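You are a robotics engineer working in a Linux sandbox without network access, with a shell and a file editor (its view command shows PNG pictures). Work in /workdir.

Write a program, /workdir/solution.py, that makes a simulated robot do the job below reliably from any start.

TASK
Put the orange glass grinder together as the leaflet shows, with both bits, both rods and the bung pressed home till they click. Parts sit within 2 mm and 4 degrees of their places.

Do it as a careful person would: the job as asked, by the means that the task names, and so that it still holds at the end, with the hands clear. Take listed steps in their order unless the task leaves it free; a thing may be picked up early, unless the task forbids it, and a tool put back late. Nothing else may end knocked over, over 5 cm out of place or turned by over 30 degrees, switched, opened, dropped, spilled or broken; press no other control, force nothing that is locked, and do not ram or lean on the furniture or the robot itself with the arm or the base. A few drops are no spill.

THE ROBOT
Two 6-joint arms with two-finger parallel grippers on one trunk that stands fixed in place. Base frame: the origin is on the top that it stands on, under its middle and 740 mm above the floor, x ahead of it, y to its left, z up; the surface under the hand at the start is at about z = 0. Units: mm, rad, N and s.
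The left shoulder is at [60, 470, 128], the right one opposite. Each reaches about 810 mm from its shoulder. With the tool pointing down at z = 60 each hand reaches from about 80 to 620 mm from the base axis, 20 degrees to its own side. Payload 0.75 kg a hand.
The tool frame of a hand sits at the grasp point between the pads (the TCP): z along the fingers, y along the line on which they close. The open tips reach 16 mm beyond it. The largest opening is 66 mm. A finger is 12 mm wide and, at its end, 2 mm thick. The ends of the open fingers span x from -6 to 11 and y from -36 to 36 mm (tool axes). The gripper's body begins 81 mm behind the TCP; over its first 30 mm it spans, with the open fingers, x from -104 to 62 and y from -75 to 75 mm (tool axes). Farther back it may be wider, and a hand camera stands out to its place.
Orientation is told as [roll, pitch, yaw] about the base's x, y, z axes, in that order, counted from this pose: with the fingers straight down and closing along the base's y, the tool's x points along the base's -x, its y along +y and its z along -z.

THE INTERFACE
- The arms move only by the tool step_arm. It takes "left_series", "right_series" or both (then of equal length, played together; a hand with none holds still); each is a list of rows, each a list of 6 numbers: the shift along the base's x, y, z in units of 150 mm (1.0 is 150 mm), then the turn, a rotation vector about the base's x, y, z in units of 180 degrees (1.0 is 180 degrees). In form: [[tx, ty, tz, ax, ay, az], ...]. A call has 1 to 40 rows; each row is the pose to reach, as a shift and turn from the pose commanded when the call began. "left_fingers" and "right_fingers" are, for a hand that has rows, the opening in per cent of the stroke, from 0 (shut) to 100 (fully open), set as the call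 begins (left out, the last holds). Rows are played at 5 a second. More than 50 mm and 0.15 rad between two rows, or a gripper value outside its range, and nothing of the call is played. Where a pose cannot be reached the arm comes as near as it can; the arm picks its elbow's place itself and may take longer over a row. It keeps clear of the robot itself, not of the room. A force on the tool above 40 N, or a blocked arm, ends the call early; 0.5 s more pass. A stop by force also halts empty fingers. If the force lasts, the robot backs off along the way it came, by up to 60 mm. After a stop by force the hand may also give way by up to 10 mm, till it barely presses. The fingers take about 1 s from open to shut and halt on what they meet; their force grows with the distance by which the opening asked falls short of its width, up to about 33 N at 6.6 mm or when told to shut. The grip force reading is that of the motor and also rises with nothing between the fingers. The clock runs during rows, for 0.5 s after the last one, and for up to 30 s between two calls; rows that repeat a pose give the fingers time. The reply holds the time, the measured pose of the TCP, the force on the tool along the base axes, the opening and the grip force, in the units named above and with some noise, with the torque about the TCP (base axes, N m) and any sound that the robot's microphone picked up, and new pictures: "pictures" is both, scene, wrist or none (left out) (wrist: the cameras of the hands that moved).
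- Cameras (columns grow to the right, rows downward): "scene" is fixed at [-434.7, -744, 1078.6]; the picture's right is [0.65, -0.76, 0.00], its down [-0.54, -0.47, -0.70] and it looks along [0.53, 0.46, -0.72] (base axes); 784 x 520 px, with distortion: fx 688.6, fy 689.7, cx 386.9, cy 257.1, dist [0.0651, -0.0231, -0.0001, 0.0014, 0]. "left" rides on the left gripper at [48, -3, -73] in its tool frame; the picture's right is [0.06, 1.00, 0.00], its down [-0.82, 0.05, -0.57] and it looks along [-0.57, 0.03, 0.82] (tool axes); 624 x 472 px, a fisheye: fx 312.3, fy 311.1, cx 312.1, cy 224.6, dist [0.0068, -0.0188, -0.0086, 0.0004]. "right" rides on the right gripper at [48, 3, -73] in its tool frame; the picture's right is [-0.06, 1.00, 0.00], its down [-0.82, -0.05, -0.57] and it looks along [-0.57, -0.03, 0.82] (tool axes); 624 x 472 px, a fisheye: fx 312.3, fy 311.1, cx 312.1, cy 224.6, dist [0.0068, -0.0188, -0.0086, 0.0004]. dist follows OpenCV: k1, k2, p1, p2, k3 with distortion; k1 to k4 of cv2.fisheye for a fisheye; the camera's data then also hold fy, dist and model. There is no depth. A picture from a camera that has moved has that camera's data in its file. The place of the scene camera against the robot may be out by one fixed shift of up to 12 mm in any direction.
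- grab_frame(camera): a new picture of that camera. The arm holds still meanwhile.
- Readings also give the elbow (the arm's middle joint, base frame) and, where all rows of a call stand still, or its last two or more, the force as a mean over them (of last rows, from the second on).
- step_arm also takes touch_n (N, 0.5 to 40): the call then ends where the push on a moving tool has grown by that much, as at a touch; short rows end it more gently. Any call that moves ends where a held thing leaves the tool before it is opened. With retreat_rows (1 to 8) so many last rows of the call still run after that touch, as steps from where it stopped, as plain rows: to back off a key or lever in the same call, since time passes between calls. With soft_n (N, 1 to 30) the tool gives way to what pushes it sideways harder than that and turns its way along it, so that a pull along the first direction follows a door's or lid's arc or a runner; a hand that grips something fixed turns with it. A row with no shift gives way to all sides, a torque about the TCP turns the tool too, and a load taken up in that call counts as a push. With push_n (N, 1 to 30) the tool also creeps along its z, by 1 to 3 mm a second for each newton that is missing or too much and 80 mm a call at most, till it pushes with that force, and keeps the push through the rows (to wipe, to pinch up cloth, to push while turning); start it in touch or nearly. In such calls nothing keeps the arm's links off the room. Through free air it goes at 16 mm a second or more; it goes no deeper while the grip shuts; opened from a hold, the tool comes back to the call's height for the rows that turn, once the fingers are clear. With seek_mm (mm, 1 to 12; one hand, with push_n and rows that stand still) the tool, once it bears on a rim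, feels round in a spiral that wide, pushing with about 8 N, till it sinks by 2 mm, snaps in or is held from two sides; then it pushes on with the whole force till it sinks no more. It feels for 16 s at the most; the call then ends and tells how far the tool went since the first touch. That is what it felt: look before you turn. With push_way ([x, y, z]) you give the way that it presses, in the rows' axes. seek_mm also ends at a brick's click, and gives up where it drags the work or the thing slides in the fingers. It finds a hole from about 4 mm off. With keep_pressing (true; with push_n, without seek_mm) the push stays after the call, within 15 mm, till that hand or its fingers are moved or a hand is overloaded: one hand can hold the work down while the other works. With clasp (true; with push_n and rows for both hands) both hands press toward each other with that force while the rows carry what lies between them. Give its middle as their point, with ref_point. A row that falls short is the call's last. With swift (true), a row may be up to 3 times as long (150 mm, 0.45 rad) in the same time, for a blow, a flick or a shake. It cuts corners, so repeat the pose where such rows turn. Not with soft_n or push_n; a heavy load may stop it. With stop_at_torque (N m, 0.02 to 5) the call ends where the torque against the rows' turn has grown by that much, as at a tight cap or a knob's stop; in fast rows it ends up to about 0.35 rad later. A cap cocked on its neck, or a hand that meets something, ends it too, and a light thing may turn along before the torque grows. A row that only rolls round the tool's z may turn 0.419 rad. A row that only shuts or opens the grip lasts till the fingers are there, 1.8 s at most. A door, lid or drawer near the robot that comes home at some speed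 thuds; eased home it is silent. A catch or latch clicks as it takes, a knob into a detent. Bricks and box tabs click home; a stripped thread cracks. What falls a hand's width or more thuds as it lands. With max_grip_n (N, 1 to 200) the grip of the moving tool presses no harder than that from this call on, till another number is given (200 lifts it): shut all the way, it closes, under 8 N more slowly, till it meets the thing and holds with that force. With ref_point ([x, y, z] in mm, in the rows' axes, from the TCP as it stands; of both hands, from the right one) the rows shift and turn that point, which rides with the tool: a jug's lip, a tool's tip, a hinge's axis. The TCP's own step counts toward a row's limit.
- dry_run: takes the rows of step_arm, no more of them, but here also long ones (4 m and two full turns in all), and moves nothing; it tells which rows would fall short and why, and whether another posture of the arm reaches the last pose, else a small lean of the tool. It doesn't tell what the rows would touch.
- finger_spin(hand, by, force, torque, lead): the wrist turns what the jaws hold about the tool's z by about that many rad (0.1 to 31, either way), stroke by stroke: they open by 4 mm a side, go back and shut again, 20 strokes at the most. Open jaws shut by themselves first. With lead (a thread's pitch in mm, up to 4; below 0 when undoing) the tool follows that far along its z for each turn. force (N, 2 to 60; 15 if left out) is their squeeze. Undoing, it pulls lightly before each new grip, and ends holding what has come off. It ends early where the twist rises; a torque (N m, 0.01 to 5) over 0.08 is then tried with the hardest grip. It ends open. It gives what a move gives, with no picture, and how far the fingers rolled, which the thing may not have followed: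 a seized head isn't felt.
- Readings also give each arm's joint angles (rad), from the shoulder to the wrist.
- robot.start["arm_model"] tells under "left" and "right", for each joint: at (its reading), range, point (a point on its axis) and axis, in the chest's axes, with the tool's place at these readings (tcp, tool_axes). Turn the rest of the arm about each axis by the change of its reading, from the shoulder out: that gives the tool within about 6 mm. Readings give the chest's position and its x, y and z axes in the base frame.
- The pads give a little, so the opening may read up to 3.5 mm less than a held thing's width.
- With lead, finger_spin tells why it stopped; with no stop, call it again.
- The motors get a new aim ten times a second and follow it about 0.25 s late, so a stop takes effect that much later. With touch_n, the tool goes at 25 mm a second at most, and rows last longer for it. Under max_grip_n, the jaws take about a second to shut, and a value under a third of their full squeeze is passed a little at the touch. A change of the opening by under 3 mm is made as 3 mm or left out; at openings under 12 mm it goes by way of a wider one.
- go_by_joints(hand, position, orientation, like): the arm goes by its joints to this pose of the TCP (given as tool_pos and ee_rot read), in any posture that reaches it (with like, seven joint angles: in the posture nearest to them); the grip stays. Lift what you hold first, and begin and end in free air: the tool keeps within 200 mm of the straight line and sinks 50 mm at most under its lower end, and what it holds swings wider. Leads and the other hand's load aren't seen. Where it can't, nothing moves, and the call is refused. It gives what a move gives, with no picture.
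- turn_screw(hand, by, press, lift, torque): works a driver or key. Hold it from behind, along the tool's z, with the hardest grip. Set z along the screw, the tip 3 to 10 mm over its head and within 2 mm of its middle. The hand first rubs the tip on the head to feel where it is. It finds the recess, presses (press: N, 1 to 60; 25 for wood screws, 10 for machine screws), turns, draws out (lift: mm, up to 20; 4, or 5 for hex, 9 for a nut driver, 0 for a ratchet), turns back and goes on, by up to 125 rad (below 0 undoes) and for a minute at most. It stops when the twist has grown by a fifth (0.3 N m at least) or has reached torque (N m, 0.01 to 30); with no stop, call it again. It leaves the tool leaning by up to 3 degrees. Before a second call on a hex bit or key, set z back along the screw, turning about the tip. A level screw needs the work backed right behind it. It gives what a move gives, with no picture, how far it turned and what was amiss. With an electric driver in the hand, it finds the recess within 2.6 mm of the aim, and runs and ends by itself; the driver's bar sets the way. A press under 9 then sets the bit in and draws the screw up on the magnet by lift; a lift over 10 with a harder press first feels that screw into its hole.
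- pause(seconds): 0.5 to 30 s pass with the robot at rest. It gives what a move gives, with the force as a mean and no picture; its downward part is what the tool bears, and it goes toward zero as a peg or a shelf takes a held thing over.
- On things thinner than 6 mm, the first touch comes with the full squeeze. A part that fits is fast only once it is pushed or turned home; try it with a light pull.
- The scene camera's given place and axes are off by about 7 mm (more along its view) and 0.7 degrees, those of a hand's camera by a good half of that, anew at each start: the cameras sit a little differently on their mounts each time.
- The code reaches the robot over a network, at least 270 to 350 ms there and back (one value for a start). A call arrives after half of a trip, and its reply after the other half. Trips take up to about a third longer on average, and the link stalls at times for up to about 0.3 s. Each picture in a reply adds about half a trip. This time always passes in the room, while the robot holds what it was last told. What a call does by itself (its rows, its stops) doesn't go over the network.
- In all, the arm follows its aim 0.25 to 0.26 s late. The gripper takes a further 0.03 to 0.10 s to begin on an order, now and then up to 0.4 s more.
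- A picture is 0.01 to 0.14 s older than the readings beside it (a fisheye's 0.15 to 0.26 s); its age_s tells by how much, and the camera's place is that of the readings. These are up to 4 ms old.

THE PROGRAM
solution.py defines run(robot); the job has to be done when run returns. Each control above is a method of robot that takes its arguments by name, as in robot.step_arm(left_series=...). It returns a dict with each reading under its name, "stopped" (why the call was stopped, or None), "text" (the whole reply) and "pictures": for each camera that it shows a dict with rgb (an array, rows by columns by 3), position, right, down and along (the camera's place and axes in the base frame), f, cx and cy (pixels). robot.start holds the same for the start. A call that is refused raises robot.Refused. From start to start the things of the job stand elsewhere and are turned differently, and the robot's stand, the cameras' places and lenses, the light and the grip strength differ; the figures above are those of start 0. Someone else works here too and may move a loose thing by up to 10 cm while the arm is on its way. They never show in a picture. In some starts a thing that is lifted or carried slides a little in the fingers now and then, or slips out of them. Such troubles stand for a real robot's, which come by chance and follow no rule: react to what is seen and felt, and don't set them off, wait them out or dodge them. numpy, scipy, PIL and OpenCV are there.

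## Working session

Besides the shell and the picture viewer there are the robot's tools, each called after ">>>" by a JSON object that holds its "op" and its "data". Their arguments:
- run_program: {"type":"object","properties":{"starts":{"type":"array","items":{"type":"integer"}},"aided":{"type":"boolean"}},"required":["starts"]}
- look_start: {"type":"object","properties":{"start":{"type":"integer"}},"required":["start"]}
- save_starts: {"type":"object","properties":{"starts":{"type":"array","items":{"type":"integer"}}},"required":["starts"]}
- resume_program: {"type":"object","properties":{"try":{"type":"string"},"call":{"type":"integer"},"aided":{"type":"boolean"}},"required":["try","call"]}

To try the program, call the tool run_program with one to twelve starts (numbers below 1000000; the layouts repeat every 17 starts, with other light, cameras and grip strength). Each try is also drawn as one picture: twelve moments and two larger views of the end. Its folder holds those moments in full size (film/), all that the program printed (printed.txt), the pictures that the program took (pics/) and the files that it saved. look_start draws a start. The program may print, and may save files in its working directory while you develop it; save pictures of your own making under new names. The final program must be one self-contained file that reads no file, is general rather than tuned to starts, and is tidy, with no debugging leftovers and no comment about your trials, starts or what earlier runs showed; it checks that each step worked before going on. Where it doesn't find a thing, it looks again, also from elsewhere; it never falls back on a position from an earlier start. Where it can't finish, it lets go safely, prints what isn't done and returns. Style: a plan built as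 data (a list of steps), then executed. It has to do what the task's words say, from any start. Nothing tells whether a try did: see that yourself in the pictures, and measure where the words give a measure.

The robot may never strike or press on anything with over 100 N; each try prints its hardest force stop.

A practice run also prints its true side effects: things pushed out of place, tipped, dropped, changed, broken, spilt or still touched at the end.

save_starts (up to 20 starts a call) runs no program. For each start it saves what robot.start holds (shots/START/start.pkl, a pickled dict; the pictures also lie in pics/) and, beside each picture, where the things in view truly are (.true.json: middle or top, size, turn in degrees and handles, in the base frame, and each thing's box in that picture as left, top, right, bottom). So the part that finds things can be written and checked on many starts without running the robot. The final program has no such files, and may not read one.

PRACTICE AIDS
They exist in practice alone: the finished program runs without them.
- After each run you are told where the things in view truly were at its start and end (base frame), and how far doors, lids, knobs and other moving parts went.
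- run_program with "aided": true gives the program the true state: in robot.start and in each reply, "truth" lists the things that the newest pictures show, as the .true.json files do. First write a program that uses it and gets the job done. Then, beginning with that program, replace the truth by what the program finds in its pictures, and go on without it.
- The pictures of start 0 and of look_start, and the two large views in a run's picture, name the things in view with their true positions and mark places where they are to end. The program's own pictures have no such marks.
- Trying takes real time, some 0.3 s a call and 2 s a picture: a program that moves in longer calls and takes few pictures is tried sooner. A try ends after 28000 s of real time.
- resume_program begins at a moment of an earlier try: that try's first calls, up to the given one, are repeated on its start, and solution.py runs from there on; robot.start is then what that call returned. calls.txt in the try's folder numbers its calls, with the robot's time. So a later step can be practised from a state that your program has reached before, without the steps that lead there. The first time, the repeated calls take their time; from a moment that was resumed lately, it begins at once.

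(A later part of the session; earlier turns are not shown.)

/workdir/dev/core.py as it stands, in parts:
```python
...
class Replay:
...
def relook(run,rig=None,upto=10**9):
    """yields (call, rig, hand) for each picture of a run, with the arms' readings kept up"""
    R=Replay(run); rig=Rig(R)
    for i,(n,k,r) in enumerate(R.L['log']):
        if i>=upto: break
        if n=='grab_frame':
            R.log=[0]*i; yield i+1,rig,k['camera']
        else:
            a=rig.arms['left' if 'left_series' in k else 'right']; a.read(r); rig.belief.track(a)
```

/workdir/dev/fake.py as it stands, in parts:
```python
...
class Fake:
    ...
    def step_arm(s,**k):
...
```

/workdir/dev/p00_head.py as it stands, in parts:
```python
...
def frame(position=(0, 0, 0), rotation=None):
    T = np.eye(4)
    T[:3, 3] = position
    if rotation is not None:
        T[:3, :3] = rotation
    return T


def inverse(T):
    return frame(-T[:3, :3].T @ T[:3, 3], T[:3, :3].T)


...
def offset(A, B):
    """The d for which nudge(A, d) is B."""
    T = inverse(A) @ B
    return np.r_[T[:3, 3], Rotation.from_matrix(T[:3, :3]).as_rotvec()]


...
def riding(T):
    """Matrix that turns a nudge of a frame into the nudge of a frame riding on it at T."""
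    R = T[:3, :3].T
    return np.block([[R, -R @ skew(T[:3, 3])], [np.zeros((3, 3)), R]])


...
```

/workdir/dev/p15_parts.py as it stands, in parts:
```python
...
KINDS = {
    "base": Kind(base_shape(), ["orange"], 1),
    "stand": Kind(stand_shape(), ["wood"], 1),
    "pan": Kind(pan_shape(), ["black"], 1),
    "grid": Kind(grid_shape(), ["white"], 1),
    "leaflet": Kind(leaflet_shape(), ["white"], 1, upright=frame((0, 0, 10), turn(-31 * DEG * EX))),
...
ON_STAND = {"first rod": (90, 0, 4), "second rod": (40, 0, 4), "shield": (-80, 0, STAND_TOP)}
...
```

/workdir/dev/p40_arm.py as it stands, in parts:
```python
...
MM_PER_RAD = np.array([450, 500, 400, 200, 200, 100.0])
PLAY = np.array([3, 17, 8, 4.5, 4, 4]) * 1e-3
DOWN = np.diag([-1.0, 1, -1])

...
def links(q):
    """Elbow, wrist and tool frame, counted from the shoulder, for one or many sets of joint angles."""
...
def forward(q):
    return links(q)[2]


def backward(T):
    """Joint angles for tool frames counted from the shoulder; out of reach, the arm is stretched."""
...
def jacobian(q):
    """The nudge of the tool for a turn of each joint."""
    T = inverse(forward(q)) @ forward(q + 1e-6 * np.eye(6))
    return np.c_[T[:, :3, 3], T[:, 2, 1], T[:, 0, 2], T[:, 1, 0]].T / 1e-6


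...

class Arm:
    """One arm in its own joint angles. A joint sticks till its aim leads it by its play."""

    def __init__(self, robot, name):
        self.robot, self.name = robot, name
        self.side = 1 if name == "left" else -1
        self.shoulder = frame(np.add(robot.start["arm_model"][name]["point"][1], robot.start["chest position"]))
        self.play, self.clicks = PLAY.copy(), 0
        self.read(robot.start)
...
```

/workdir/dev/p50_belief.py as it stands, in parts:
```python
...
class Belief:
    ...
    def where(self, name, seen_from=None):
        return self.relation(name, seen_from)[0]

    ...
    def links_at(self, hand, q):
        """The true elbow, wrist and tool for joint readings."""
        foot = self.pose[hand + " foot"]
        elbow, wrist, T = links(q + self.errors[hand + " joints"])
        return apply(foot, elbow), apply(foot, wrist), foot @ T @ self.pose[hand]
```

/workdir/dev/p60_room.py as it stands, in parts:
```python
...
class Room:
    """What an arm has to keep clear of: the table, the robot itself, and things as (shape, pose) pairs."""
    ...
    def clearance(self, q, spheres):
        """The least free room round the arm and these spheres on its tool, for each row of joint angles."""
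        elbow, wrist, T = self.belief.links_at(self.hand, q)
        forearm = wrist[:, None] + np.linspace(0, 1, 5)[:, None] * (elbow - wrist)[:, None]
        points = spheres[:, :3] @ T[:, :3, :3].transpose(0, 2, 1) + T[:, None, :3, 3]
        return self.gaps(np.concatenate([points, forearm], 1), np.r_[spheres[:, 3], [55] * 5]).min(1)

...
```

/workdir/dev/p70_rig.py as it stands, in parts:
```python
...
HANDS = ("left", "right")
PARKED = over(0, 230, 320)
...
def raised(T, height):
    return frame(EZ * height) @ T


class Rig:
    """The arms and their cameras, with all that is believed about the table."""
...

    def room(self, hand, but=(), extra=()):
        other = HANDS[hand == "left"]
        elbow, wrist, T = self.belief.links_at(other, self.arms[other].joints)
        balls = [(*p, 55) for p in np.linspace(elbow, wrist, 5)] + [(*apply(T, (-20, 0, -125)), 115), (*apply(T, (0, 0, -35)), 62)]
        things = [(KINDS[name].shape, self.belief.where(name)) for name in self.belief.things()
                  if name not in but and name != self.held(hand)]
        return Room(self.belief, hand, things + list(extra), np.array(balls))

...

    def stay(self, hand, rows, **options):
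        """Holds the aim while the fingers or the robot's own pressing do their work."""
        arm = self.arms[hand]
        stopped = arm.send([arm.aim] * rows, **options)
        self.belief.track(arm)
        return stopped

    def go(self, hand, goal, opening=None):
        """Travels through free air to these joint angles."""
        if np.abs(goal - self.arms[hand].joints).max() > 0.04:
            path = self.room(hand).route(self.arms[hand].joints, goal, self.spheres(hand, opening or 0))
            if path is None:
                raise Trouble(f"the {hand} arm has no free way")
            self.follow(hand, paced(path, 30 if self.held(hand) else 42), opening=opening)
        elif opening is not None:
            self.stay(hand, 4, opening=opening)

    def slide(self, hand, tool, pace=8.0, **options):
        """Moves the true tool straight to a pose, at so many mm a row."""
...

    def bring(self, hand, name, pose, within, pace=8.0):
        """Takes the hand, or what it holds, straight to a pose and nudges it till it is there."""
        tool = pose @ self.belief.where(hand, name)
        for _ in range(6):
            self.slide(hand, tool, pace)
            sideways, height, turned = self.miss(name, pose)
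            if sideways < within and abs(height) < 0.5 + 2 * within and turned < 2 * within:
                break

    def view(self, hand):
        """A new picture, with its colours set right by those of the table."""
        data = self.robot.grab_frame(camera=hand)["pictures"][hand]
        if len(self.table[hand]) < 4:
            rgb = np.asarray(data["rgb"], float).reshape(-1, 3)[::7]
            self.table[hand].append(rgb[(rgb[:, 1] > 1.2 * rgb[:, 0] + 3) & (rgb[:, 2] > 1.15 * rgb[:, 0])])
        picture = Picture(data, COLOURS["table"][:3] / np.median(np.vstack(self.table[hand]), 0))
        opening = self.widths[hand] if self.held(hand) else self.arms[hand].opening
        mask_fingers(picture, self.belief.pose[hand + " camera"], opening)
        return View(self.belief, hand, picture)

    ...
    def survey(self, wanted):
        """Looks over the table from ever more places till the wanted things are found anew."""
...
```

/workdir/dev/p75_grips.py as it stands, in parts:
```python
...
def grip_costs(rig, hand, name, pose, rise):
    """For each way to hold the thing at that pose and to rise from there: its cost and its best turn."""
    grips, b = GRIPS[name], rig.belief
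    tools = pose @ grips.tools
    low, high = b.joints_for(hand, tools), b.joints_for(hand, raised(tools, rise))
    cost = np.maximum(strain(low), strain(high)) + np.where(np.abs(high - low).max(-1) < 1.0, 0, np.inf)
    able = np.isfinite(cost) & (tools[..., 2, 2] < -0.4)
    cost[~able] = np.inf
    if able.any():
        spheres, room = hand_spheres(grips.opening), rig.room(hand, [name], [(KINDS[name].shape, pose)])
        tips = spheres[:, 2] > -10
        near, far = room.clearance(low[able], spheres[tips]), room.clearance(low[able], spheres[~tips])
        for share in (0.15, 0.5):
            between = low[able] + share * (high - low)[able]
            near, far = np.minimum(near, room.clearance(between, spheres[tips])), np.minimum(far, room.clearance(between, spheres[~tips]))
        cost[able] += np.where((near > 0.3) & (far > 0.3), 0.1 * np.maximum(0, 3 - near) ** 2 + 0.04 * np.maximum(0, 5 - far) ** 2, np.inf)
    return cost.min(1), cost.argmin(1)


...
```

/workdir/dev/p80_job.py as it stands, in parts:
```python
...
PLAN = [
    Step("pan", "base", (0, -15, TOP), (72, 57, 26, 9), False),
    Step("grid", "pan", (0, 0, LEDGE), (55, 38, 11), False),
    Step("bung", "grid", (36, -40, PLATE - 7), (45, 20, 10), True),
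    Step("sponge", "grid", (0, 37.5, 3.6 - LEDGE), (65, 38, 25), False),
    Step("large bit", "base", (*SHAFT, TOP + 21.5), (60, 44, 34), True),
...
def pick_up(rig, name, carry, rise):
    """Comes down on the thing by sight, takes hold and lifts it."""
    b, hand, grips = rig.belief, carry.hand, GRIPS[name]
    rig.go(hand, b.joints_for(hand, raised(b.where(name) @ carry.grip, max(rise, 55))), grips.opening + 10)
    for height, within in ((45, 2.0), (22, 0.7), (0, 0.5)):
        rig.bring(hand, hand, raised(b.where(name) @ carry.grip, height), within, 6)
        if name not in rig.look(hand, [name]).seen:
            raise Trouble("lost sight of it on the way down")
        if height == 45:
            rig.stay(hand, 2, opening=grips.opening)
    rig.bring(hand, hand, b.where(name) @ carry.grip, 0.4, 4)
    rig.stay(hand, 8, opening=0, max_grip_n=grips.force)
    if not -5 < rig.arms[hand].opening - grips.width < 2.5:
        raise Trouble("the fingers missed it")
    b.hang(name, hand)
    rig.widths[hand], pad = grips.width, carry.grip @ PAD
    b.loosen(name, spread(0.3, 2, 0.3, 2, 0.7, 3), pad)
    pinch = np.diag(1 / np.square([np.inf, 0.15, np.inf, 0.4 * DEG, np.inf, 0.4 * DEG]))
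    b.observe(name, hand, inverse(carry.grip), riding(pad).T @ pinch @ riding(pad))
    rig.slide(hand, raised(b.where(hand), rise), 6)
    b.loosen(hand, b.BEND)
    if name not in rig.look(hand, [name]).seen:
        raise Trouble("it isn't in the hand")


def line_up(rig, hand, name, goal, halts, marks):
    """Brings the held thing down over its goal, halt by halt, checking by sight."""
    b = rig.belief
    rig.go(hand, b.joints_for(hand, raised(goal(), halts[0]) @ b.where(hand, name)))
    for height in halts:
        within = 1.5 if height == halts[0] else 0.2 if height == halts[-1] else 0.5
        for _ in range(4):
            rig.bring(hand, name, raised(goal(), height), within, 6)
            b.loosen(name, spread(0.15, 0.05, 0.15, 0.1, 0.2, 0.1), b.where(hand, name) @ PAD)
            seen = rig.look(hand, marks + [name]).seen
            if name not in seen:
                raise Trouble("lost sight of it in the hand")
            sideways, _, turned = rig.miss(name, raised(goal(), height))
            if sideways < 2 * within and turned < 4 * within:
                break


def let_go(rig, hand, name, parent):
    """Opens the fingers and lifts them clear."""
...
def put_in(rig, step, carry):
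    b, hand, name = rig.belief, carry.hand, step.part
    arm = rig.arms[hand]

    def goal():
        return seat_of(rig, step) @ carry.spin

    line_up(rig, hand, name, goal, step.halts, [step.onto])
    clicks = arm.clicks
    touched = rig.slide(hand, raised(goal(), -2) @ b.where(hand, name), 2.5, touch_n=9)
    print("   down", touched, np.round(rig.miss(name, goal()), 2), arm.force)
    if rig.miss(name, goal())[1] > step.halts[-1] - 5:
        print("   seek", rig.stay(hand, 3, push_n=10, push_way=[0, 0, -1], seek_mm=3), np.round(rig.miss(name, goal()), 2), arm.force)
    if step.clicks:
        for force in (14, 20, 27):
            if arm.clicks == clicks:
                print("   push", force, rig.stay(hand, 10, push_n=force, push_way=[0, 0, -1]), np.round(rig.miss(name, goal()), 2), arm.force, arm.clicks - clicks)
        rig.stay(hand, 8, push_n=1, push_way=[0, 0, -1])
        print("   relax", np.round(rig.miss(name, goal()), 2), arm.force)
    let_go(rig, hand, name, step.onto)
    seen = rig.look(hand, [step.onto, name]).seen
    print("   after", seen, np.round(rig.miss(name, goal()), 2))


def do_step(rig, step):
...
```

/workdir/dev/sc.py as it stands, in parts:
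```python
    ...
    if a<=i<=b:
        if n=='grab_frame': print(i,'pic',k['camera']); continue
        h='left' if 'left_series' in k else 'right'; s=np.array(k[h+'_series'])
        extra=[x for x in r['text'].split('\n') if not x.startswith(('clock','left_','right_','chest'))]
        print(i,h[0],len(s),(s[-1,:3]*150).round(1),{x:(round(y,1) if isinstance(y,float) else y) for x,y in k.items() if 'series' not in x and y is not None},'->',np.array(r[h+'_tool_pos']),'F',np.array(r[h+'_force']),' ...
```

```bash
cd /workdir/dev && python - <<'EOF'
import re
s=open('p40_arm.py').read()
s=s.replace("PLAY = np.array([3, 17, 8, 4.5, 4, 4]) * 1e-3\n","")
i=s.index("class Arm:")
s=s[:i]+'''def dead_band(q):
    """How far each joint sags from its aim, and by how much more the aim must lead it before it turns."""
    reach = np.hypot(*links(q)[1][:2])
    return np.array([0, 0.053 * reach, 6.5, 0, 0, 0]) * 1e-3, np.array([3, 6 + 0.032 * reach, 3, 3.5, 4.5, 3.5]) * 1e-3


class Arm:
    """One arm in its own joint angles: where they are and what they are told."""

    WORTH_TURNING_BACK = np.array([1, 5, 3, 2, 2, 2]) * 1e-3

    def __init__(self, robot, name):
        self.robot, self.name = robot, name
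        self.side = 1 if name == "left" else -1
        self.shoulder = frame(np.add(robot.start["arm_model"][name]["point"][1], robot.start["chest position"]))
        self.bias, self.clicks = np.zeros(6), 0
        self.read(robot.start)
        self.lose_aim()

    def read(self, reply):
        self.reply = reply
        rotation = Rotation.from_euler("xyz", reply[self.name + "_ee_rot"]).as_matrix() @ DOWN
        self.joints = backward(inverse(self.shoulder) @ frame(reply[self.name + "_tool_pos"], rotation))
        self.opening = reply[self.name + "_grip_width"]
        self.force = np.array(reply[self.name + "_force"])
        self.clicks += "click" in reply.get("text", "")

    def lose_aim(self):
        """After the robot has moved the aim by itself, it can only be guessed."""
        self.aim, self.aim_known = self.joints - dead_band(self.joints)[0] + self.bias, False

    def regain_aim(self):
        """In free air: sets the aim outright to where the arm stands."""
        if not self.aim_known:
            self.bias = np.zeros(6)
            self.lose_aim()
            T = self.shoulder @ forward(self.aim)
            try:
                self.read(self.robot.go_by_joints(hand=self.name, position=T[:3, 3].tolist(), like=list(self.reply[self.name + "_joint angles"]),
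                                                  orientation=Rotation.from_matrix(T[:3, :3] @ DOWN).as_euler("xyz").tolist()))
                self.aim_known = True
            except self.robot.Refused:
                pass

    def lead(self, path):
        """Aims that take the joints along the path in spite of their friction, and which way each is driven last."""
        aims, anchor, aim, driven = [], self.joints, self.aim, np.zeros(6)
        for q in path:
            sag, play = dead_band(q)
            way = np.sign(q - anchor)
            back = way * (aim - anchor + sag - self.bias) < 0
            moved = np.abs(q - anchor) > np.where(back, self.WORTH_TURNING_BACK, 0.0007)
            aim = np.where(moved, q - sag + self.bias + way * play, aim)
            anchor, driven = np.where(moved, q, anchor), np.where(moved, way, driven)
            aims.append(aim)
        return np.array(aims), driven

    def send(self, aims, opening=None, **options):
        """Plays the aims, with rows put in where they lie too far apart; tells why it stopped early."""
        rows = [self.aim]
        for aim in aims:
            d = offset(forward(rows[-1]), forward(aim))
            n = int(max(np.linalg.norm(d[:3]) / 46, np.linalg.norm(d[3:]) / 0.14)) + 1
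            rows += list(np.linspace(rows[-1], aim, n + 1)[1:])
        rows = np.array(rows[1:])
        if opening is not None:
            options[self.name + "_fingers"] = float(np.clip(opening / 0.66, 0, 100))
        while len(rows):
            start, T = forward(self.aim), forward(rows[:40])
            turns = Rotation.from_matrix(T[:, :3, :3] @ start[:3, :3].T).as_rotvec()
            n = int(np.argmax(np.r_[np.linalg.norm(turns, axis=1), 4] > 2.9))
            series = np.c_[(T[:, :3, 3] - start[:3, 3]) / 150, turns / np.pi][:n]
            self.read(self.robot.step_arm(**{self.name + "_series": series.tolist()}, **options))
            self.aim, rows = rows[n - 1], rows[n:]
            astray = np.abs(self.aim - self.joints).max() > 0.16
            if self.reply["stopped"] or astray or "push_n" in options:
                self.lose_aim()
                return self.reply["stopped"] or (None if "push_n" in options else "the arm fell short of its way")
        return None

    def follow(self, path, **options):
        """Moves through free air along the path of joint angles, and learns from where the joints come to rest."""
        before = self.joints
        aims, driven = self.lead(path)
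        stopped = self.send(np.vstack([aims, aims[-1], aims[-1]]), **options)
        if not stopped:
            sag, play = dead_band(self.joints)
            miss = self.aim - self.joints + sag - driven * play - self.bias
            turned = (driven != 0) & (np.abs(self.joints - before) > 0.004)
            stuck = (driven != 0) & (miss * driven > 0)
            self.bias += np.where(turned | stuck, [0.4, 0.8, 0.6, 0.4, 0.4, 0.4] * miss, 0)
        return stopped
'''
open('p40_arm.py','w').write(s)

s=open('p70_rig.py').read()
s=s.replace('''    def room(self, hand, but=(), extra=()):
        other = HANDS[hand == "left"]
        elbow, wrist, T = self.belief.links_at(other, self.arms[other].joints)
''','''    def room(self, hand, but=(), extra=(), alone=False):
        """What the hand has to keep clear of; if alone, the other arm counts as parked."""
        other = HANDS[hand == "left"]
        elbow, wrist, T = self.belief.links_at(other, PARKED if alone else self.arms[other].joints)
''')
s=s.replace('''        if np.abs(goal - self.arms[hand].joints).max() > 0.04:
            path''','''        if np.abs(goal - self.arms[hand].joints).max() > 0.04:
            self.arms[hand].regain_aim()
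            path''')
i=s.index("    def bring("); j=s.index("    def view(")
s=s[:i]+'''    def bring(self, hand, name, pose, within, pace=6.0):
        """Takes the hand, or what it holds, straight to a pose and then sideways in small steps till it is there."""
        b, arm = self.belief, self.arms[hand]
        for _ in range(3):
            sideways, height, turned = self.miss(name, pose)
            if sideways < 1.5 + within and abs(height) < 1.5 + within and turned < 0.3 + within:
                break
            self.slide(hand, pose @ b.where(hand, name), pace)
        for _ in range(7):
            T = b.where(name)
            if self.miss(name, pose)[0] < within:
                break
            # The waist and the wrist's pitch stick least.
            shifts = T[:2, :3] @ (riding(b.where(name, hand)) @ jacobian(arm.joints))[:3, [0, 4]]
            step = np.zeros(6)
            step[[0, 4]] = np.linalg.lstsq(shifts, (pose - T)[:2, 3], rcond=0.1)[0]
            arm.aim = arm.aim
            self.stay(hand, 2, step=np.clip(0.8 * step, -0.008, 0.008))

'''+s[j:]
s=s.replace("            arm.aim = arm.aim\n","")
s=s.replace('''    def stay(self, hand, rows, **options):
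        """Holds the aim while the fingers or the robot's own pressing do their work."""
        arm = self.arms[hand]
        stopped = arm.send([arm.aim] * rows, **options)''','''    def stay(self, hand, rows, step=0, **options):
        """Holds the aim, after a small step if one is given, while the fingers or the robot's own pressing do their work."""
        arm = self.arms[hand]
        stopped = arm.send([arm.aim + step] * rows, **options)''')
open('p70_rig.py','w').write(s)

s=open('p75_grips.py').read()
s=s.replace("rig.room(hand, [name], [(KINDS[name].shape, pose)])","rig.room(hand, [name], [(KINDS[name].shape, pose)], alone=True)")
open('p75_grips.py','w').write(s)

s=open('p80_job.py').read()
s=s.replace("((45, 2.0), (22, 0.7), (0, 0.5))","((45, 2.0), (22, 1.0), (0, 0.8))").replace("b.where(name) @ carry.grip, 0.4, 4)","b.where(name) @ carry.grip, 0.7, 4)")
s=s.replace("within = 1.5 if height == halts[0] else 0.2 if height == halts[-1] else 0.5","within = 2.0 if height == halts[0] else 0.5 if height == halts[-1] else 0.9")
s=s.replace("if sideways < 2 * within and turned < 4 * within:","print('   halt', height, seen, np.round(rig.miss(name, raised(goal(), height)), 2))\n            if sideways < 0.3 + within and turned < 0.5 + within:")
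i=s.index("    touched = rig.slide(hand, raised(goal(), -2)"); j=s.index("    let_go(rig, hand, name, step.onto)")
s=s[:i]+'''    def show(tag, stopped):
        print("   " + tag, np.round(rig.miss(name, goal()), 2), arm.force, arm.clicks - clicks, stopped)

    show("push", rig.stay(hand, 12, push_n=5, push_way=[0, 0, -1], soft_n=2))
    if rig.miss(name, goal())[1] > step.halts[-1] - 6:
        show("seek", rig.stay(hand, 3, push_n=10, push_way=[0, 0, -1], seek_mm=3))
    if step.clicks:
        for force in (14, 20, 27):
            if arm.clicks == clicks:
                show(f"press {force}", rig.stay(hand, 12, push_n=force, push_way=[0, 0, -1], soft_n=2))
        show("relax", rig.stay(hand, 8, push_n=1, push_way=[0, 0, -1]))
'''+s[j:]
open('p80_job.py','w').write(s)
s=open('sc.py').read()
s=s.replace("""        if n=='grab_frame': print(i,'pic',k['camera']); continue
""","""        if n=='grab_frame': print(i,'pic',k['camera']); continue
        if n=='go_by_joints': print(i,n,r[k['hand']+'_tool_pos']); continue
""").replace("('clock','left_','right_','chest')","('clock','left_','right_','chest') ) and 'joints allow' not in x and not x.startswith(('zzz',)")
open('sc.py','w').write(s)
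s=open('core.py').read()
s=s.replace("a=rig.arms['left' if 'left_series' in k else 'right']","a=rig.arms[k.get('hand') or ('left' if 'left_series' in k else 'right')]")
open('core.py','w').write(s)
EOF
cat sc.py; ./mk.sh x_log.py
```

```text
"""sc.py RUN FIRST LAST : the calls"""
from core import *
import sys
L=pickle.load(open(f'/workdir/runs/{sys.argv[1]}/log.pkl','rb')); a,b=int(sys.argv[2]),int(sys.argv[3])
for i,(n,k,r) in enumerate(L['log'],1):
    if a<=i<=b:
        if n=='grab_frame': print(i,'pic',k['camera']); continue
        if n=='go_by_joints': print(i,n,r[k['hand']+'_tool_pos']); continue
        h='left' if 'left_series' in k else 'right'; s=np.array(k[h+'_series'])
        extra=[x for x in r['text'].split('\n') if not x.startswith(('clock','left_','right_','chest') ) and 'joints allow' not in x and not x.startswith(('zzz',))]
        print(i,h[0],len(s),(s[-1,:3]*150).round(1),{x:(round(y,1) if isinstance(y,float) else y) for x,y in k.items() if 'series' not in x and y is not None},'->',np.array(r[h+'_tool_pos']),'F',np.array(r[h+'_force']),'w',r[h+'_grip_width'],r[h+'_finger_force'],' '.join(extra)[:260])
```

>>> {"op": "run_program", "data": {"starts": [0,2], "aided": true}}

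```text
start 0: the program ran to its end; ended at 227 s after 116 calls; force stops 0; side effects: gr grid is still touched; picture: runs/014_start0/film.png
truly, at the start (base frame, mm): grinder motor base middle [259.0, -94.0, 63.0], turned -96.0 degrees; grinder water pan middle [176.0, 179.0, 13.0], turned 2.0 degrees; grinder work grid middle [166.0, -284.0, 12.0], turned 79.0 degrees; wick sponge middle [285.0, -490.0, 23.0], turned 141.0 degrees; splash shield middle [429.0, 251.0, 69.0], turned -90.0 degrees; large grinding bit middle [225.0, -410.0, 11.0], turned 141.0 degrees; small grinding bit middle [273.0, -271.0, 15.0], turned -64.0 degrees; filler bung middle [366.0, -235.0, 10.0], turned -137.0 degrees; shield rod middle [430.0, 131.0, 42.0], turned -90.0 degrees; shield rod middle [430.0, 81.0, 42.0], turned -90.0 degrees; grinder leaflet middle [548.0, -292.0, 133.0], turned -95.0 degrees; draining stand middle [429.0, 171.0, 16.0], turned -90.0 degrees
truly, at the end (base frame, mm): grinder motor base middle [259.0, -94.0, 63.0], turned -95.0 degrees; grinder water pan middle [244.0, -93.0, 85.0], turned -96.0 degrees; grinder work grid middle [240.0, -99.0, 111.0], turned -95.0 degrees; wick sponge middle [285.0, -490.0, 23.0], turned 141.0 degrees; splash shield middle [429.0, 251.0, 69.0], turned -90.0 degrees; large grinding bit middle [225.0, -410.0, 11.0], turned 141.0 degrees; filler bung middle [366.0, -235.0, 10.0], turned -137.0 degrees; shield rod middle [430.0, 131.0, 42.0], turned -90.0 degrees; shield rod middle [430.0, 81.0, 42.0], turned -90.0 degrees; draining stand middle [429.0, 171.0, 16.0], turned -90.0 degrees; grinder leaflet middle [548.0, -292.0, 133.0], turned -95.0 degrees
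[16] pan left 0.19 tilt 15 False
[31]    halt 72 ['pan'] [ 1.54 -7.51  0.82]
[37]    halt 57 ['pan'] [0.63 1.17 0.31]
[40]    halt 26 ['pan'] [0.49 0.5  0.23]
[51]    halt 9 ['pan'] [1.07 2.63 1.27]
[60]    halt 9 ['pan'] [1.01 0.64 0.97]
[69]    halt 9 ['pan'] [ 1.39 -3.59  0.45]
[78]    halt 9 ['pan'] [ 1.68 -1.52  1.42]
[79]    push [1.82 2.89 1.35] [ 7.1 -1.4 13.8] 0 None
[82]    after ['grid'] [9.35 2.07 1.91]
[86] grid right 0.53 tilt 15 False
[101]    halt 55 ['grid'] [ 0.31 -2.12  0.39]
[105]    halt 38 ['grid'] [ 0.66 -3.45  0.44]
[116] TROUBLE grid lost sight of it in the hand

start 2: the program ran to its end; ended at 219 s after 96 calls; force stops 0; side effects: gr bung is still touched; picture: runs/014_start2/film.png
truly, at the start (base frame, mm): grinder motor base middle [194.0, -37.0, 63.0], turned -91.0 degrees; grinder water pan middle [144.0, 277.0, 13.0], turned -91.0 degrees; grinder work grid middle [139.0, -283.0, 12.0], turned -20.0 degrees; wick sponge middle [283.0, -161.0, 23.0], turned -172.0 degrees; splash shield middle [343.0, 319.0, 69.0], turned -84.0 degrees; large grinding bit middle [381.0, -130.0, 11.0], turned -25.0 degrees; small grinding bit middle [313.0, -421.0, 15.0], turned 36.0 degrees; filler bung middle [99.0, 83.0, 10.0], turned 7.0 degrees; shield rod middle [356.0, 200.0, 42.0], turned -84.0 degrees; shield rod middle [361.0, 150.0, 42.0], turned -84.0 degrees; draining stand middle [352.0, 240.0, 16.0], turned -84.0 degrees; grinder leaflet middle [550.0, -119.0, 133.0], turned -93.0 degrees
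truly, at the end (base frame, mm): grinder motor base middle [194.0, -37.0, 63.0], turned -91.0 degrees; grinder water pan middle [179.0, -38.0, 85.0], turned -90.0 degrees; grinder work grid middle [178.0, -38.0, 103.0], turned -90.0 degrees; wick sponge middle [283.0, -161.0, 23.0], turned -172.0 degrees; splash shield middle [343.0, 319.0, 69.0], turned -84.0 degrees; large grinding bit middle [381.0, -130.0, 11.0], turned -25.0 degrees; small grinding bit middle [313.0, -421.0, 15.0], turned 36.0 degrees; filler bung middle [98.0, 86.0, 52.0], turned 7.0 degrees; shield rod middle [356.0, 200.0, 42.0], turned -84.0 degrees; shield rod middle [361.0, 150.0, 42.0], turned -84.0 degrees; draining stand middle [352.0, 240.0, 16.0], turned -84.0 degrees
[14] pan left 0.06 tilt 8 False
[32]    halt 72 ['base', 'pan'] [0.58 1.17 0.48]
[34]    halt 57 ['base', 'pan'] [0.78 1.12 0.33]
[38]    halt 26 ['base', 'pan'] [0.77 0.   0.69]
[40]    halt 9 ['base', 'pan'] [0.46 0.47 0.2 ]
[41]    push [1.15 0.65 0.48] [ 2.1 -6.3 14.7] 0 None
[44]    after ['base', 'pan'] [0.75 0.01 0.67]
[48] grid right 0.07 tilt 0 False
[63]    halt 55 ['grid'] [ 1.56 -1.46  0.28]
[66]    halt 38 ['grid'] [ 0.21 -0.89  0.25]
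[68]    halt 11 ['grid'] [0.3  0.53 0.26]
[69]    push [0.6  7.62 0.56] [ 1.7 -1.4  8.2] 0 None
[70]    seek [2.08 2.01 2.36] [-0.6 -1.9  0.7] 0 stopped in row 3 (right hand): it sank and bears again, or is held from two sides; the commanded pose is now the measured one
[73]    after ['stand', 'grid'] [0.83 1.34 1.17]
[77] bung left 0.3 tilt 8 False
[96] TROUBLE bung the left arm has no free way
```

```bash
cd /workdir/dev && export OMP_NUM_THREADS=1 && python sc.py 014_start0 26 116 | cut -c1-200; python sv.py 014_start0 26 116 0.75
```

```text
26 l 8 [0. 0. 0.] {'max_grip_n': 200, 'left_fingers': 0.0} -> [180.6 114.7  26.6] F [0.3 0.5 6.1] w 2.4 33.1 
27 l 15 [-0.9 -1.1 86.2] {} -> [177.6 118.   96.2] F [-0.7  0.  -7.5] w 2.4 32.7 
28 pic left
29 l 34 [   0.6 -201.1   61.7] {} -> [177.4 -87.4 167.8] F [-1.3  2.9  1.5] w 2.4 32.7 
30 l 2 [ 0.6  1.7 -0.4] {} -> [178.  -85.9 162.3] F [-0.9  3.3 -1. ] w 2.4 33.0 
31 pic left
32 l 4 [ 0.7  4.  10.6] {} -> [179.4 -84.  153.6] F [  2.9 -15.5   0.6] w 2.4 33.0 
33 l 2 [-1.2 -0.3  0. ] {} -> [179.5 -83.8 153.7] F [  4.5 -20.7   2.9] w 2.4 33.1 
34 l 2 [-1.2 -0.4  0. ] {} -> [179.6 -83.7 154. ] F [  3.8 -16.1   0.1] w 2.4 33.1 
35 l 2 [-1.3 -0.5  0.1] {} -> [179.2 -83.5 154.6] F [ 0.3 -0.1 -5.5] w 2.4 33.2 
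36 l 2 [-1.  -0.5  0.1] {} -> [177.3 -84.1 155.2] F [-0.5  3.6 -6.5] w 2.4 33.6 
37 pic left
38 l 8 [  3.2  -1.1 -56.2] {} -> [178.1 -83.4 126.9] F [-0.6  1.4  1.7] w 2.4 33.0 
39 l 3 [-2.1 -0.6 -3. ] {} -> [177.5 -84.1 123.6] F [ 0.5 -2.3  3.4] w 2.4 33.0 
40 pic left
41 l 5 [  2.1  -0.  -17.4] {} -> [179.4 -84.7 103.9] F [ 0.7 -5.5  6.9] w 2.4 32.5 
42 l 3 [-3.8  1.3 -0.5] {} -> [179.2 -82.8 101.8] F [-0.1  9.3 -1.9] w 2.4 32.9 
43 l 3 [-0.3 -1.6 29.8] {} -> [179.4 -82.8 102.1] F [ 2.2 -5.1 -8.1] w 2.4 33.3 
44 l 2 [-1.1 -1.4  0.3] {} -> [179.5 -82.9 104.6] F [  6.1 -12.   -2.3] w 2.4 32.9 
45 l 2 [-1.2 -1.3  0.3] {} -> [178.9 -83.6 105.6] F [ 4.3 -5.3 -4.7] w 2.4 32.8 
46 l 2 [-0.7 -0.9  0.2] {} -> [178.9 -83.8 106.5] F [ 3.4 -0.5 -4.8] w 2.4 32.9 
47 l 2 [-0.8 -0.7  0.2] {} -> [178.9 -84.5 107.1] F [ 4.2 -2.3 -4.1] w 2.4 33.0 
48 l 2 [-0.8 -0.2  0. ] {} -> [178.8 -84.8 107.8] F [ 4.2  2.9 -6.8] w 2.4 32.8 
49 l 2 [-0.8 -0.  -0. ] {} -> [178.7 -85.  108.5] F [ 4.1 -0.2 -5.8] w 2.4 32.6 
50 l 2 [-0.7 -0.  -0. ] {} -> [178.8 -85.4 109.1] F [ 4.9  1.1 -4.5] w 2.4 33.2 
51 pic left
52 l 3 [  3.6   3.1 -23.1] {} -> [178.8 -83.8 107.1] F [-1.5 15.4 -2.9] w 2.4 33.2 
53 l 2 [-0.8 -0.8  0.2] {} -> [178.8 -84.1 107.1] F [-0.7 16.5 -3. ] w 2.4 32.6 
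54 l 2 [-0.8 -0.6  0.1] {} -> [178.8 -84.2 107.2] F [-0.5 16.4 -4.1] w 2.4 33.4 
55 l 2 [-0.8 -0.7  0.1] {} -> [178.6 -84.9 107.3] F [2.2 4.8 0.9] w 2.4 33.2 
56 l 2 [-0.6 -0.1  0. ] {} -> [178.6 -85.  107.1] F [3.4 4.4 1.4] w 2.4 32.8 
57 l 2 [-0.6 -0.2  0. ] {} -> [178.6 -85.  106.9] F [2.6 4.2 1.6] w 2.4 33.1 
58 l 2 [-0.6 -0.2  0. ] {} -> [178.6 -85.1 106.8] F [1.8 8.8 0. ] w 2.4 32.6 
59 l 2 [-0.6 -0.1 -0. ] {} -> [178.6 -85.5 106.7] F [4.1 7.7 0.3] w 2.4 33.1 
60 pic left
61 l 3 [ 8.8  5.  -4.8] {} -> [178.8 -84.  105.1] F [ 2.4 -5.9  3.6] w 2.4 32.6 
62 l 2 [-0.8 -0.8  0.1] {} -> [179.2 -83.1 104.8] F [ 0.4  8.8 -1.6] w 2.4 32.4 
63 l 2 [-1.1 -1.5  0.3] {} -> [179.3 -83.9 104.8] F [ 2.7 -2.1  3.9] w 2.4 33.1 
64 l 2 [-1.2 -0.9  0.2] {} -> [179.1 -84.2 103.5] F [-2.1 18.4 -3.4] w 2.4 33.0 
65 l 2 [-1.  -0.7  0.1] {} -> [179.2 -84.6 103.3] F [2.6 2.8 3.6] w 2.4 33.2 
66 l 2 [-1.1 -0.6  0.1] {} -> [179.1 -84.9 103.1] F [ 0.6 10.5  2. ] w 2.4 32.7 
67 l 2 [-1.  -0.4  0. ] {} -> [179.1 -84.9 102.9] F [2.6 5.  2.3] w 2.4 33.1 
68 l 2 [-1.  -0.3  0. ] {} -> [179.  -85.  102.7] F [1.5 8.9 0.7] w 2.4 33.2 
69 pic left
70 l 3 [-1.1  1.5  3. ] {} -> [179.2 -84.3 104.3] F [ 0.  18.2 -6.1] w 2.4 32.6 
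71 l 2 [-1.2 -0.6  0.1] {} -> [179.1 -84.4 104.3] F [ 2.3 12.  -2.2] w 2.4 33.2 
72 l 2 [-1.1 -0.6  0.1] {} -> [179.1 -84.5 104.3] F [ 0.4 19.5 -4.5] w 2.4 33.0 
73 l 2 [-1.2 -0.6  0.1] {} -> [179.  -84.7 104.4] F [ 0.8 21.2 -4.1] w 2.4 33.0 
74 l 2 [-1.1 -0.5  0.1] {} -> [178.9 -84.9 104.5] F [6.3 2.9 3.8] w 2.4 33.0 
75 l 2 [-1.  -0.3  0. ] {} -> [179.  -85.  104.3] F [ 5.2 10.9  3. ] w 2.4 32.8 
76 l 2 [-1.1 -0.2  0. ] {} -> [179.  -85.1 104.2] F [ 5.1 10.7  0.7] w 2.4 32.5 
77 l 2 [-1.2 -0.2  0. ] {} -> [179.  -85.2 104. ] F [7.7 0.3 5.9] w 2.4 32.8 
78 pic left
79 l 12 [0. 0. 0.] {'push_n': 5, 'push_way': [0, 0, -1], 'soft_n': 2} -> [179.2 -85.6  99.1] F [ 7.1 -1.4 13.8] w 2.4 32.9 
80 l 6 [0. 0. 0.] {'left_fingers': 26.9} -> [171.9 -90.2  99. ] F [2.9 0.8 2.1] w 17.8 1.9 
81 l 8 [-1.  -0.1 58.7] {} -> [175.4 -88.1 126.5] F [ 5.5  1.6 -9.1] w 18.5 3.1 
82 pic left
83 go_by_joints [174.0, -89.0, 126.6]
84 l 25 [109.  560.4 182.3] {} -> [289.2 470.2 322.6] F [ 7.9 -0.2  5.7] w 17.5 0.1 
85 r 18 [-157.8  176.3 -170.5] {'right_fingers': 100.0} -> [ 129.3 -294.2  154.3] F [4.3 5.6 2.5] w 66.1 0.0 
86 pic right
87 r 11 [ 28.1 -46.5 -73.6] {'right_fingers': 42.7} -> [ 156.5 -339.2   84.6] F [-0.8  0.2  5.1] w 28.0 0.0 
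88 r 4 [-0.1 -0.6 -9.8] {} -> [ 156.  -340.7   74.2] F [-0.1 -0.3  5.2] w 28.0 0.1 
89 pic right
90 r 2 [0. 0. 0.] {'right_fingers': 27.6} -> [ 156.2 -341.    73.7] F [-2.8  0.5  2.3] w 17.8 0.2 
91 r 6 [  0.4   0.3 -23.2] {} -> [ 157.  -340.8   51.4] F [-0.5 -1.5  4.6] w 17.8 0.0 
92 pic right
93 r 6 [  1.1  -0.4 -22.1] {} -> [ 158.4 -341.7   28.8] F [3.3 0.  2.6] w 17.8 0.1 
94 pic right
95 r 8 [0. 0. 0.] {'max_grip_n': 200, 'right_fingers': 0.0} -> [ 157.7 -341.6   28.6] F [ 0.2 -2.6 -0.6] w 2.4 32.8 
96 r 12 [-0.3  0.4 60.2] {} -> [ 154.2 -342.8   83.1] F [ 0.9  1.  -7.2] w 2.4 32.9 
97 pic right
98 r 39 [ 21.4 146.6 213.7] {} -> [ 181.1 -194.7  299.3] F [0.8 0.9 3.2] w 2.4 33.2 
99 r 16 [  62.7  148.6 -129.8] {} -> [237.4 -48.9 167.2] F [-4.1 -9.8 -2.6] w 2.4 33.0 
100 r 2 [2.9 0.3 0. ] {} -> [240.8 -48.  166.9] F [-3.3 -7.  -1.6] w 2.4 32.7 
101 pic right
102 r 5 [ -1.6  -1.  -18.3] {} -> [241.7 -47.  150. ] F [0.  0.9 3.7] w 2.4 33.0 
103 r 2 [-0.6 -1.  -0. ] {} -> [241.6 -47.4 149.4] F [0.6 2.2 2.6] w 2.4 32.8 
104 r 2 [-0.6 -0.7 -0. ] {} -> [241.3 -48.7 148.1] F [-0.6 -1.7 -0.5] w 2.4 33.4 
105 pic right
106 r 6 [  1.1   0.8 -25.4] {} -> [242.6 -47.4 126.3] F [0.3 0.9 3.7] w 2.4 32.4 
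107 r 3 [-0.8 -1.1 -2. ] {} -> [242.1 -47.8 122.6] F [1.7 4.4 3.7] w 2.4 33.4 
108 r 3 [-0.8 -2.2  0. ] {} -> [241.8 -48.  122.5] F [2.3 3.5 3.1] w 2.4 32.8 
109 r 2 [-0.8 -0.5  0. ] {} -> [241.6 -48.1 122.5] F [2.2 5.1 2.7] w 2.4 32.8 
110 r 2 [-0.7 -0.5  0. ] {} -> [240.6 -48.2 122.5] F [ 1.3  3.3 -0.7] w 2.4 32.9 
111 r 2 [ 0.  -0.4  0. ] {} -> [240.3 -48.3 122.4] F [ 3.6 12.   6.1] w 2.4 33.4 
112 r 2 [ 0.3 -0.4  0. ] {} -> [240.2 -48.3 122.4] F [3.2 9.5 4.5] w 2.4 33.0 
113 r 2 [ 0.4 -0.3  0. ] {} -> [240.1 -48.3 122.3] F [2.3 9.  3.6] w 2.4 33.2 
114 r 2 [ 0.4 -0.3  0. ] {} -> [239.5 -48.7 122.5] F [-0.5  3.1 -2.4] w 2.8 32.6 
115 r 2 [ 0.9 -0.  -0. ] {} -> [239.4 -48.7 122.5] F [ 0.8  2.8 -1. ] w 2.8 32.9 
116 pic right
28 l base 0.57 0.68 s52 x4 | pan 0.70 0.88 s149 x2 |
31 l pan 0.69 0.90 s137 x1 |
37 l pan 0.69 0.96 s139 x0 |
40 l pan 0.68 0.93 s139 x0 |
51 l pan 0.65 0.87 s136 x33 |
60 l pan 0.67 0.85 s135 x36 |
69 l pan 0.64 0.87 s125 x3 |
78 l pan 0.65 0.78 s126 x8 |
82 l grid 0.55 0.67 s53 x3 | pan!! 0.35 0.84 s78 x-1 |
86 r grid 0.87 0.93 s512 x3 |
89 r grid 0.82 0.94 s332 x1 |
92 r grid 0.82 0.97 s296 x2 |
94 r grid 0.79 0.96 s230 x1 |
97 r grid 0.80 0.95 s234 x1 |
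101 r grid 0.83 0.90 s241 x1 |
105 r grid 0.85 0.91 s248 x0 |
116 r grid!! 0.87 0.93 s256 x166 |
```

View /workdir/tmp/a.png

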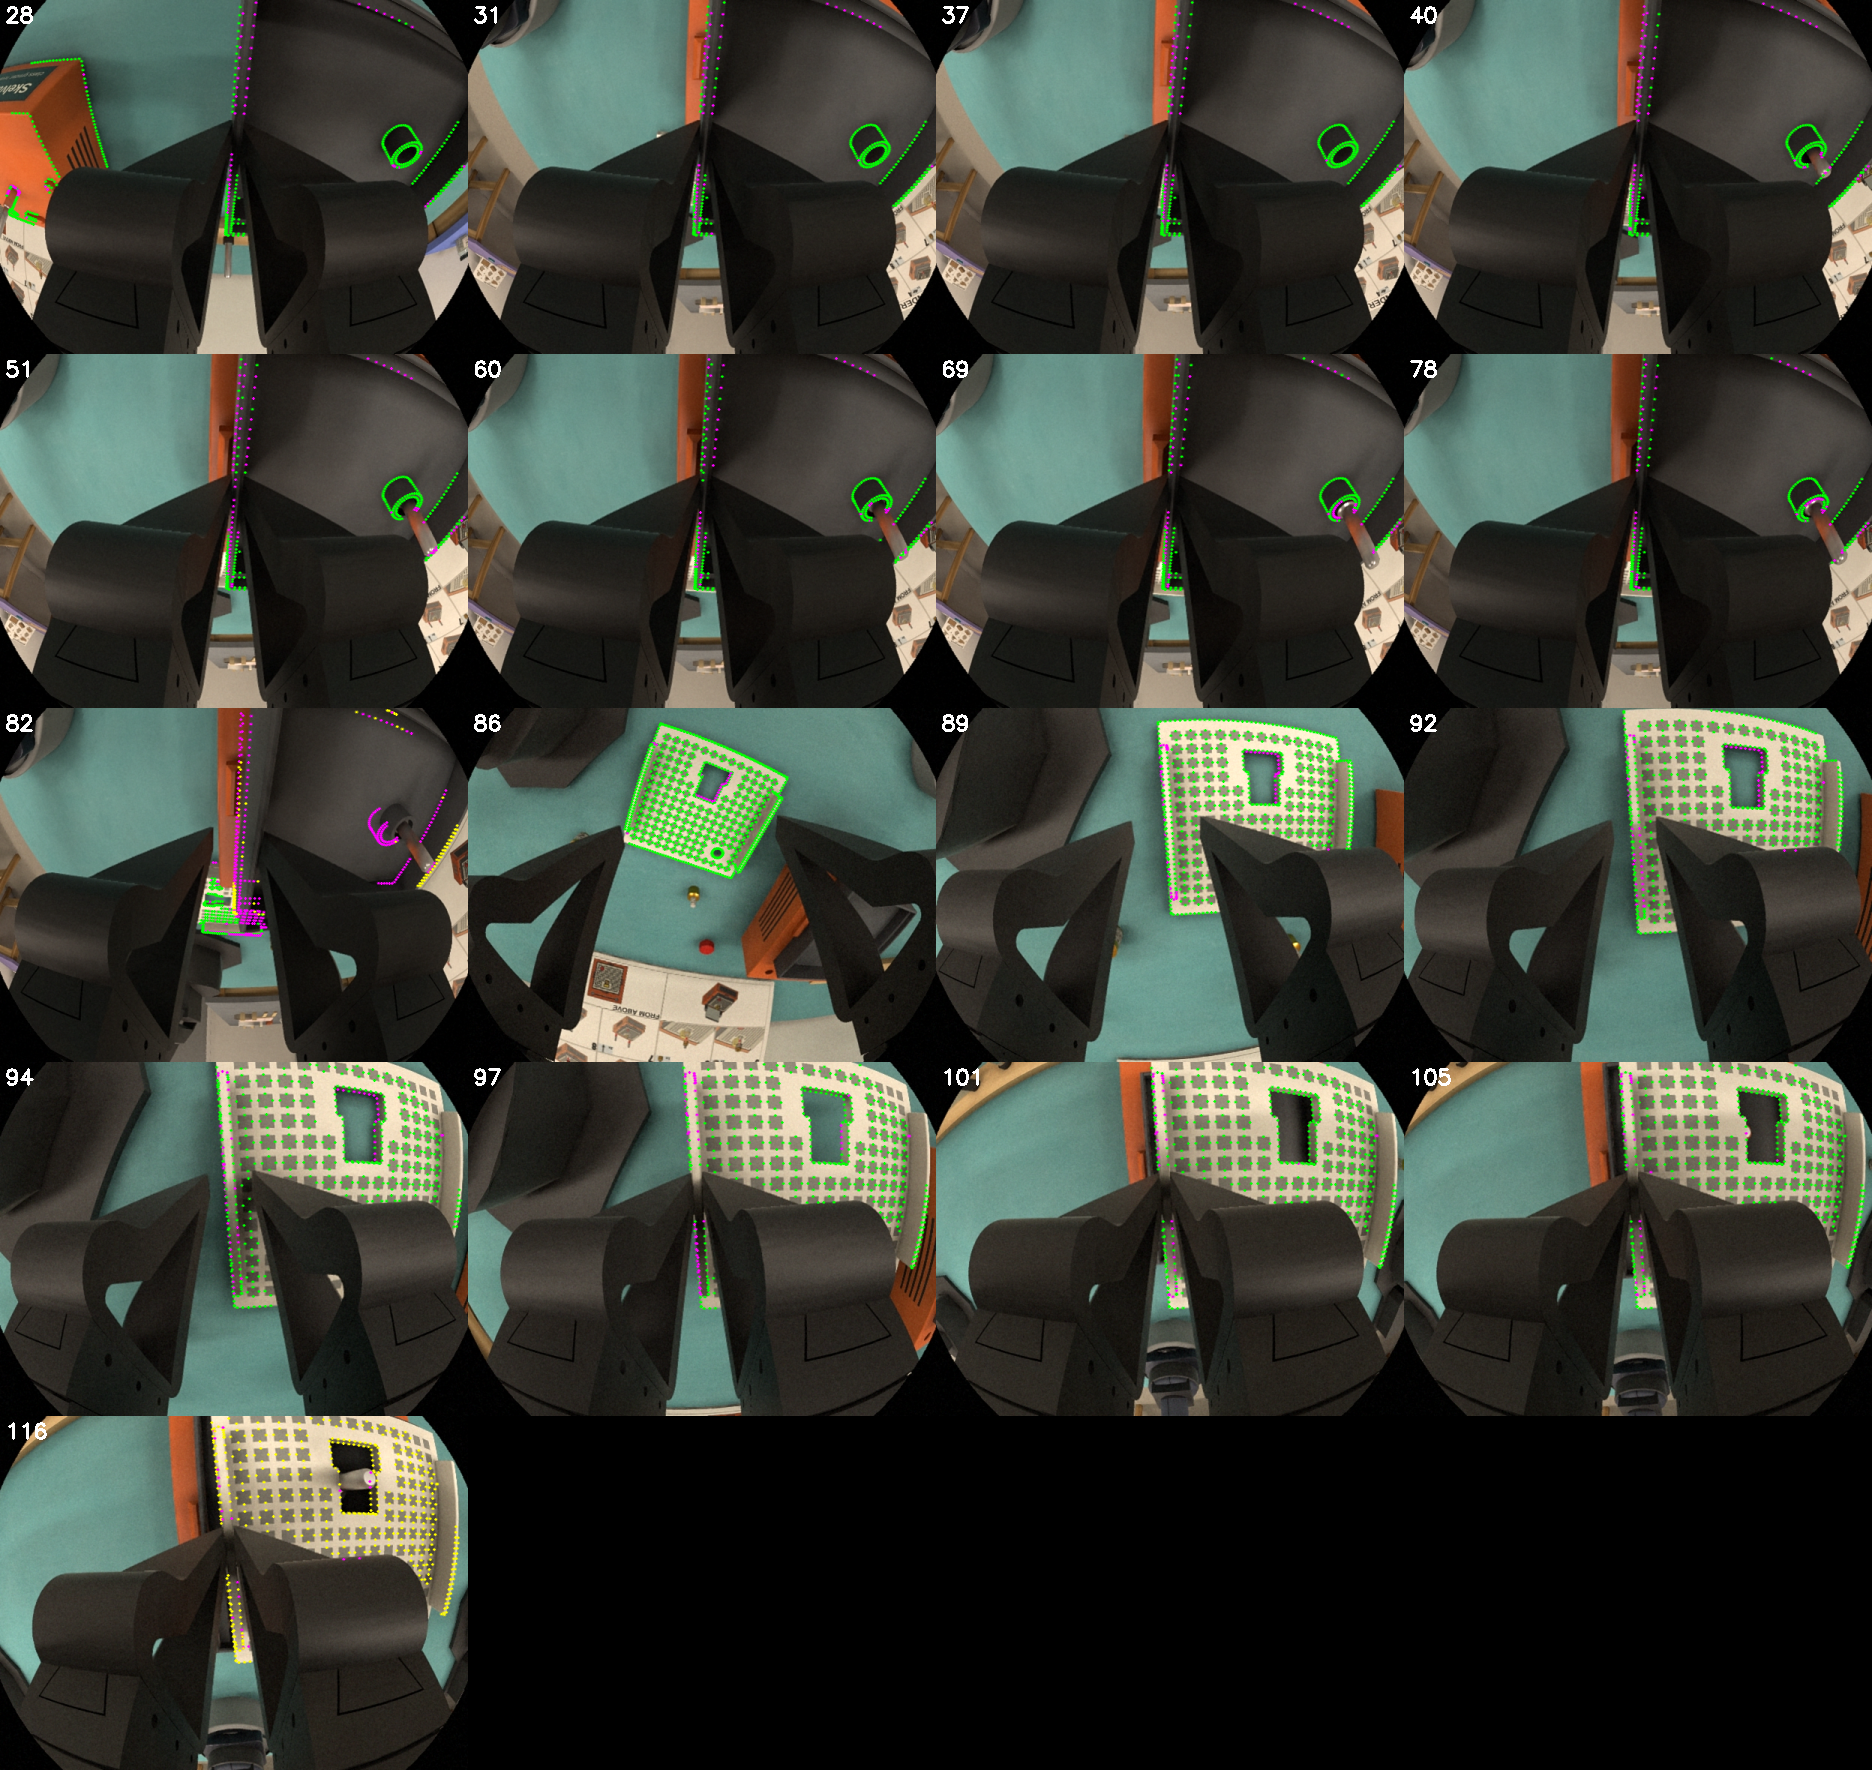

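```bash
cd /workdir/dev && export OMP_NUM_THREADS=1 && cat > dbg1.py <<'EOF'
from core import *
R=Replay('014_start2'); rig=Rig(R)
_route=Room.route
def route(s,start,goal,sp):
    global last; last=(s,start,goal,sp); return _route(s,start,goal,sp)
Room.route=route
try:
    rig.survey(set(KINDS) - set(ON_STAND))
    for step in PLAN: do_step(rig,step)
except (Trouble,Done) as t: print(repr(t),len(R.log))
s,start,goal,sp=last
print(start,goal,s.clearance(np.linspace(start,goal,12),sp))
print(rig.belief.links_at('left',start)[2],rig.belief.links_at('left',goal)[2])
pickle.dump(last,open('/workdir/tmp/route.pkl','wb'))
EOF
python dbg1.py | tail -14; python sv.py 014_start2 66 96 0.75
```

```text
   halt 11 ['grid'] [0.3  0.53 0.26]
   push [0.6  7.62 0.56] [ 1.7 -1.4  8.2] 0 None
   seek [2.08 2.01 2.36] [-0.6 -1.9  0.7] 0 stopped in row 3 (right hand): it sank and bears again, or is held from two sides; the commanded pose is now the measured one
   after ['stand', 'grid'] [0.83 1.34 1.17]
bung left 0.3 tilt 8 False
Trouble('the left arm has no free way') 96
[-1.53  0.16  0.37  0.14  0.96  2.29] [-1.4   0.66 -0.76 -0.06  1.58 -2.48] [  7.39 -22.82 -46.57 -44.2  -38.96 -10.63 -14.75  -1.18  14.93  18.96  15.84  28.96]
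[[ 0.71 -0.69  0.09 95.98]
 [-0.69 -0.72 -0.08 88.13]
 [ 0.12 -0.01 -0.99 65.09]
 [ 0.    0.    0.    1.  ]] [[ -0.49  -0.87  -0.07 142.99]
 [ -0.86   0.5   -0.11 -72.93]
 [  0.12   0.    -0.99 158.91]
 [  0.     0.     0.     1.  ]]
66 r grid 0.84 0.77 s336 x0 |
68 r grid 0.85 0.87 s342 x0 |
73 r stand 0.90 1.00 s37 x0 | grid 0.82 0.87 s414 x7 |
77 l base 0.64 0.75 s37 x4 | bung 0.76 0.96 s45 x3 |
80 l bung 0.72 0.87 s40 x2 |
84 l bung 0.75 0.83 s49 x2 |
87 l bung 0.74 0.96 s57 x3 |
96 l bung 0.52 0.88 s27 x4 |
```

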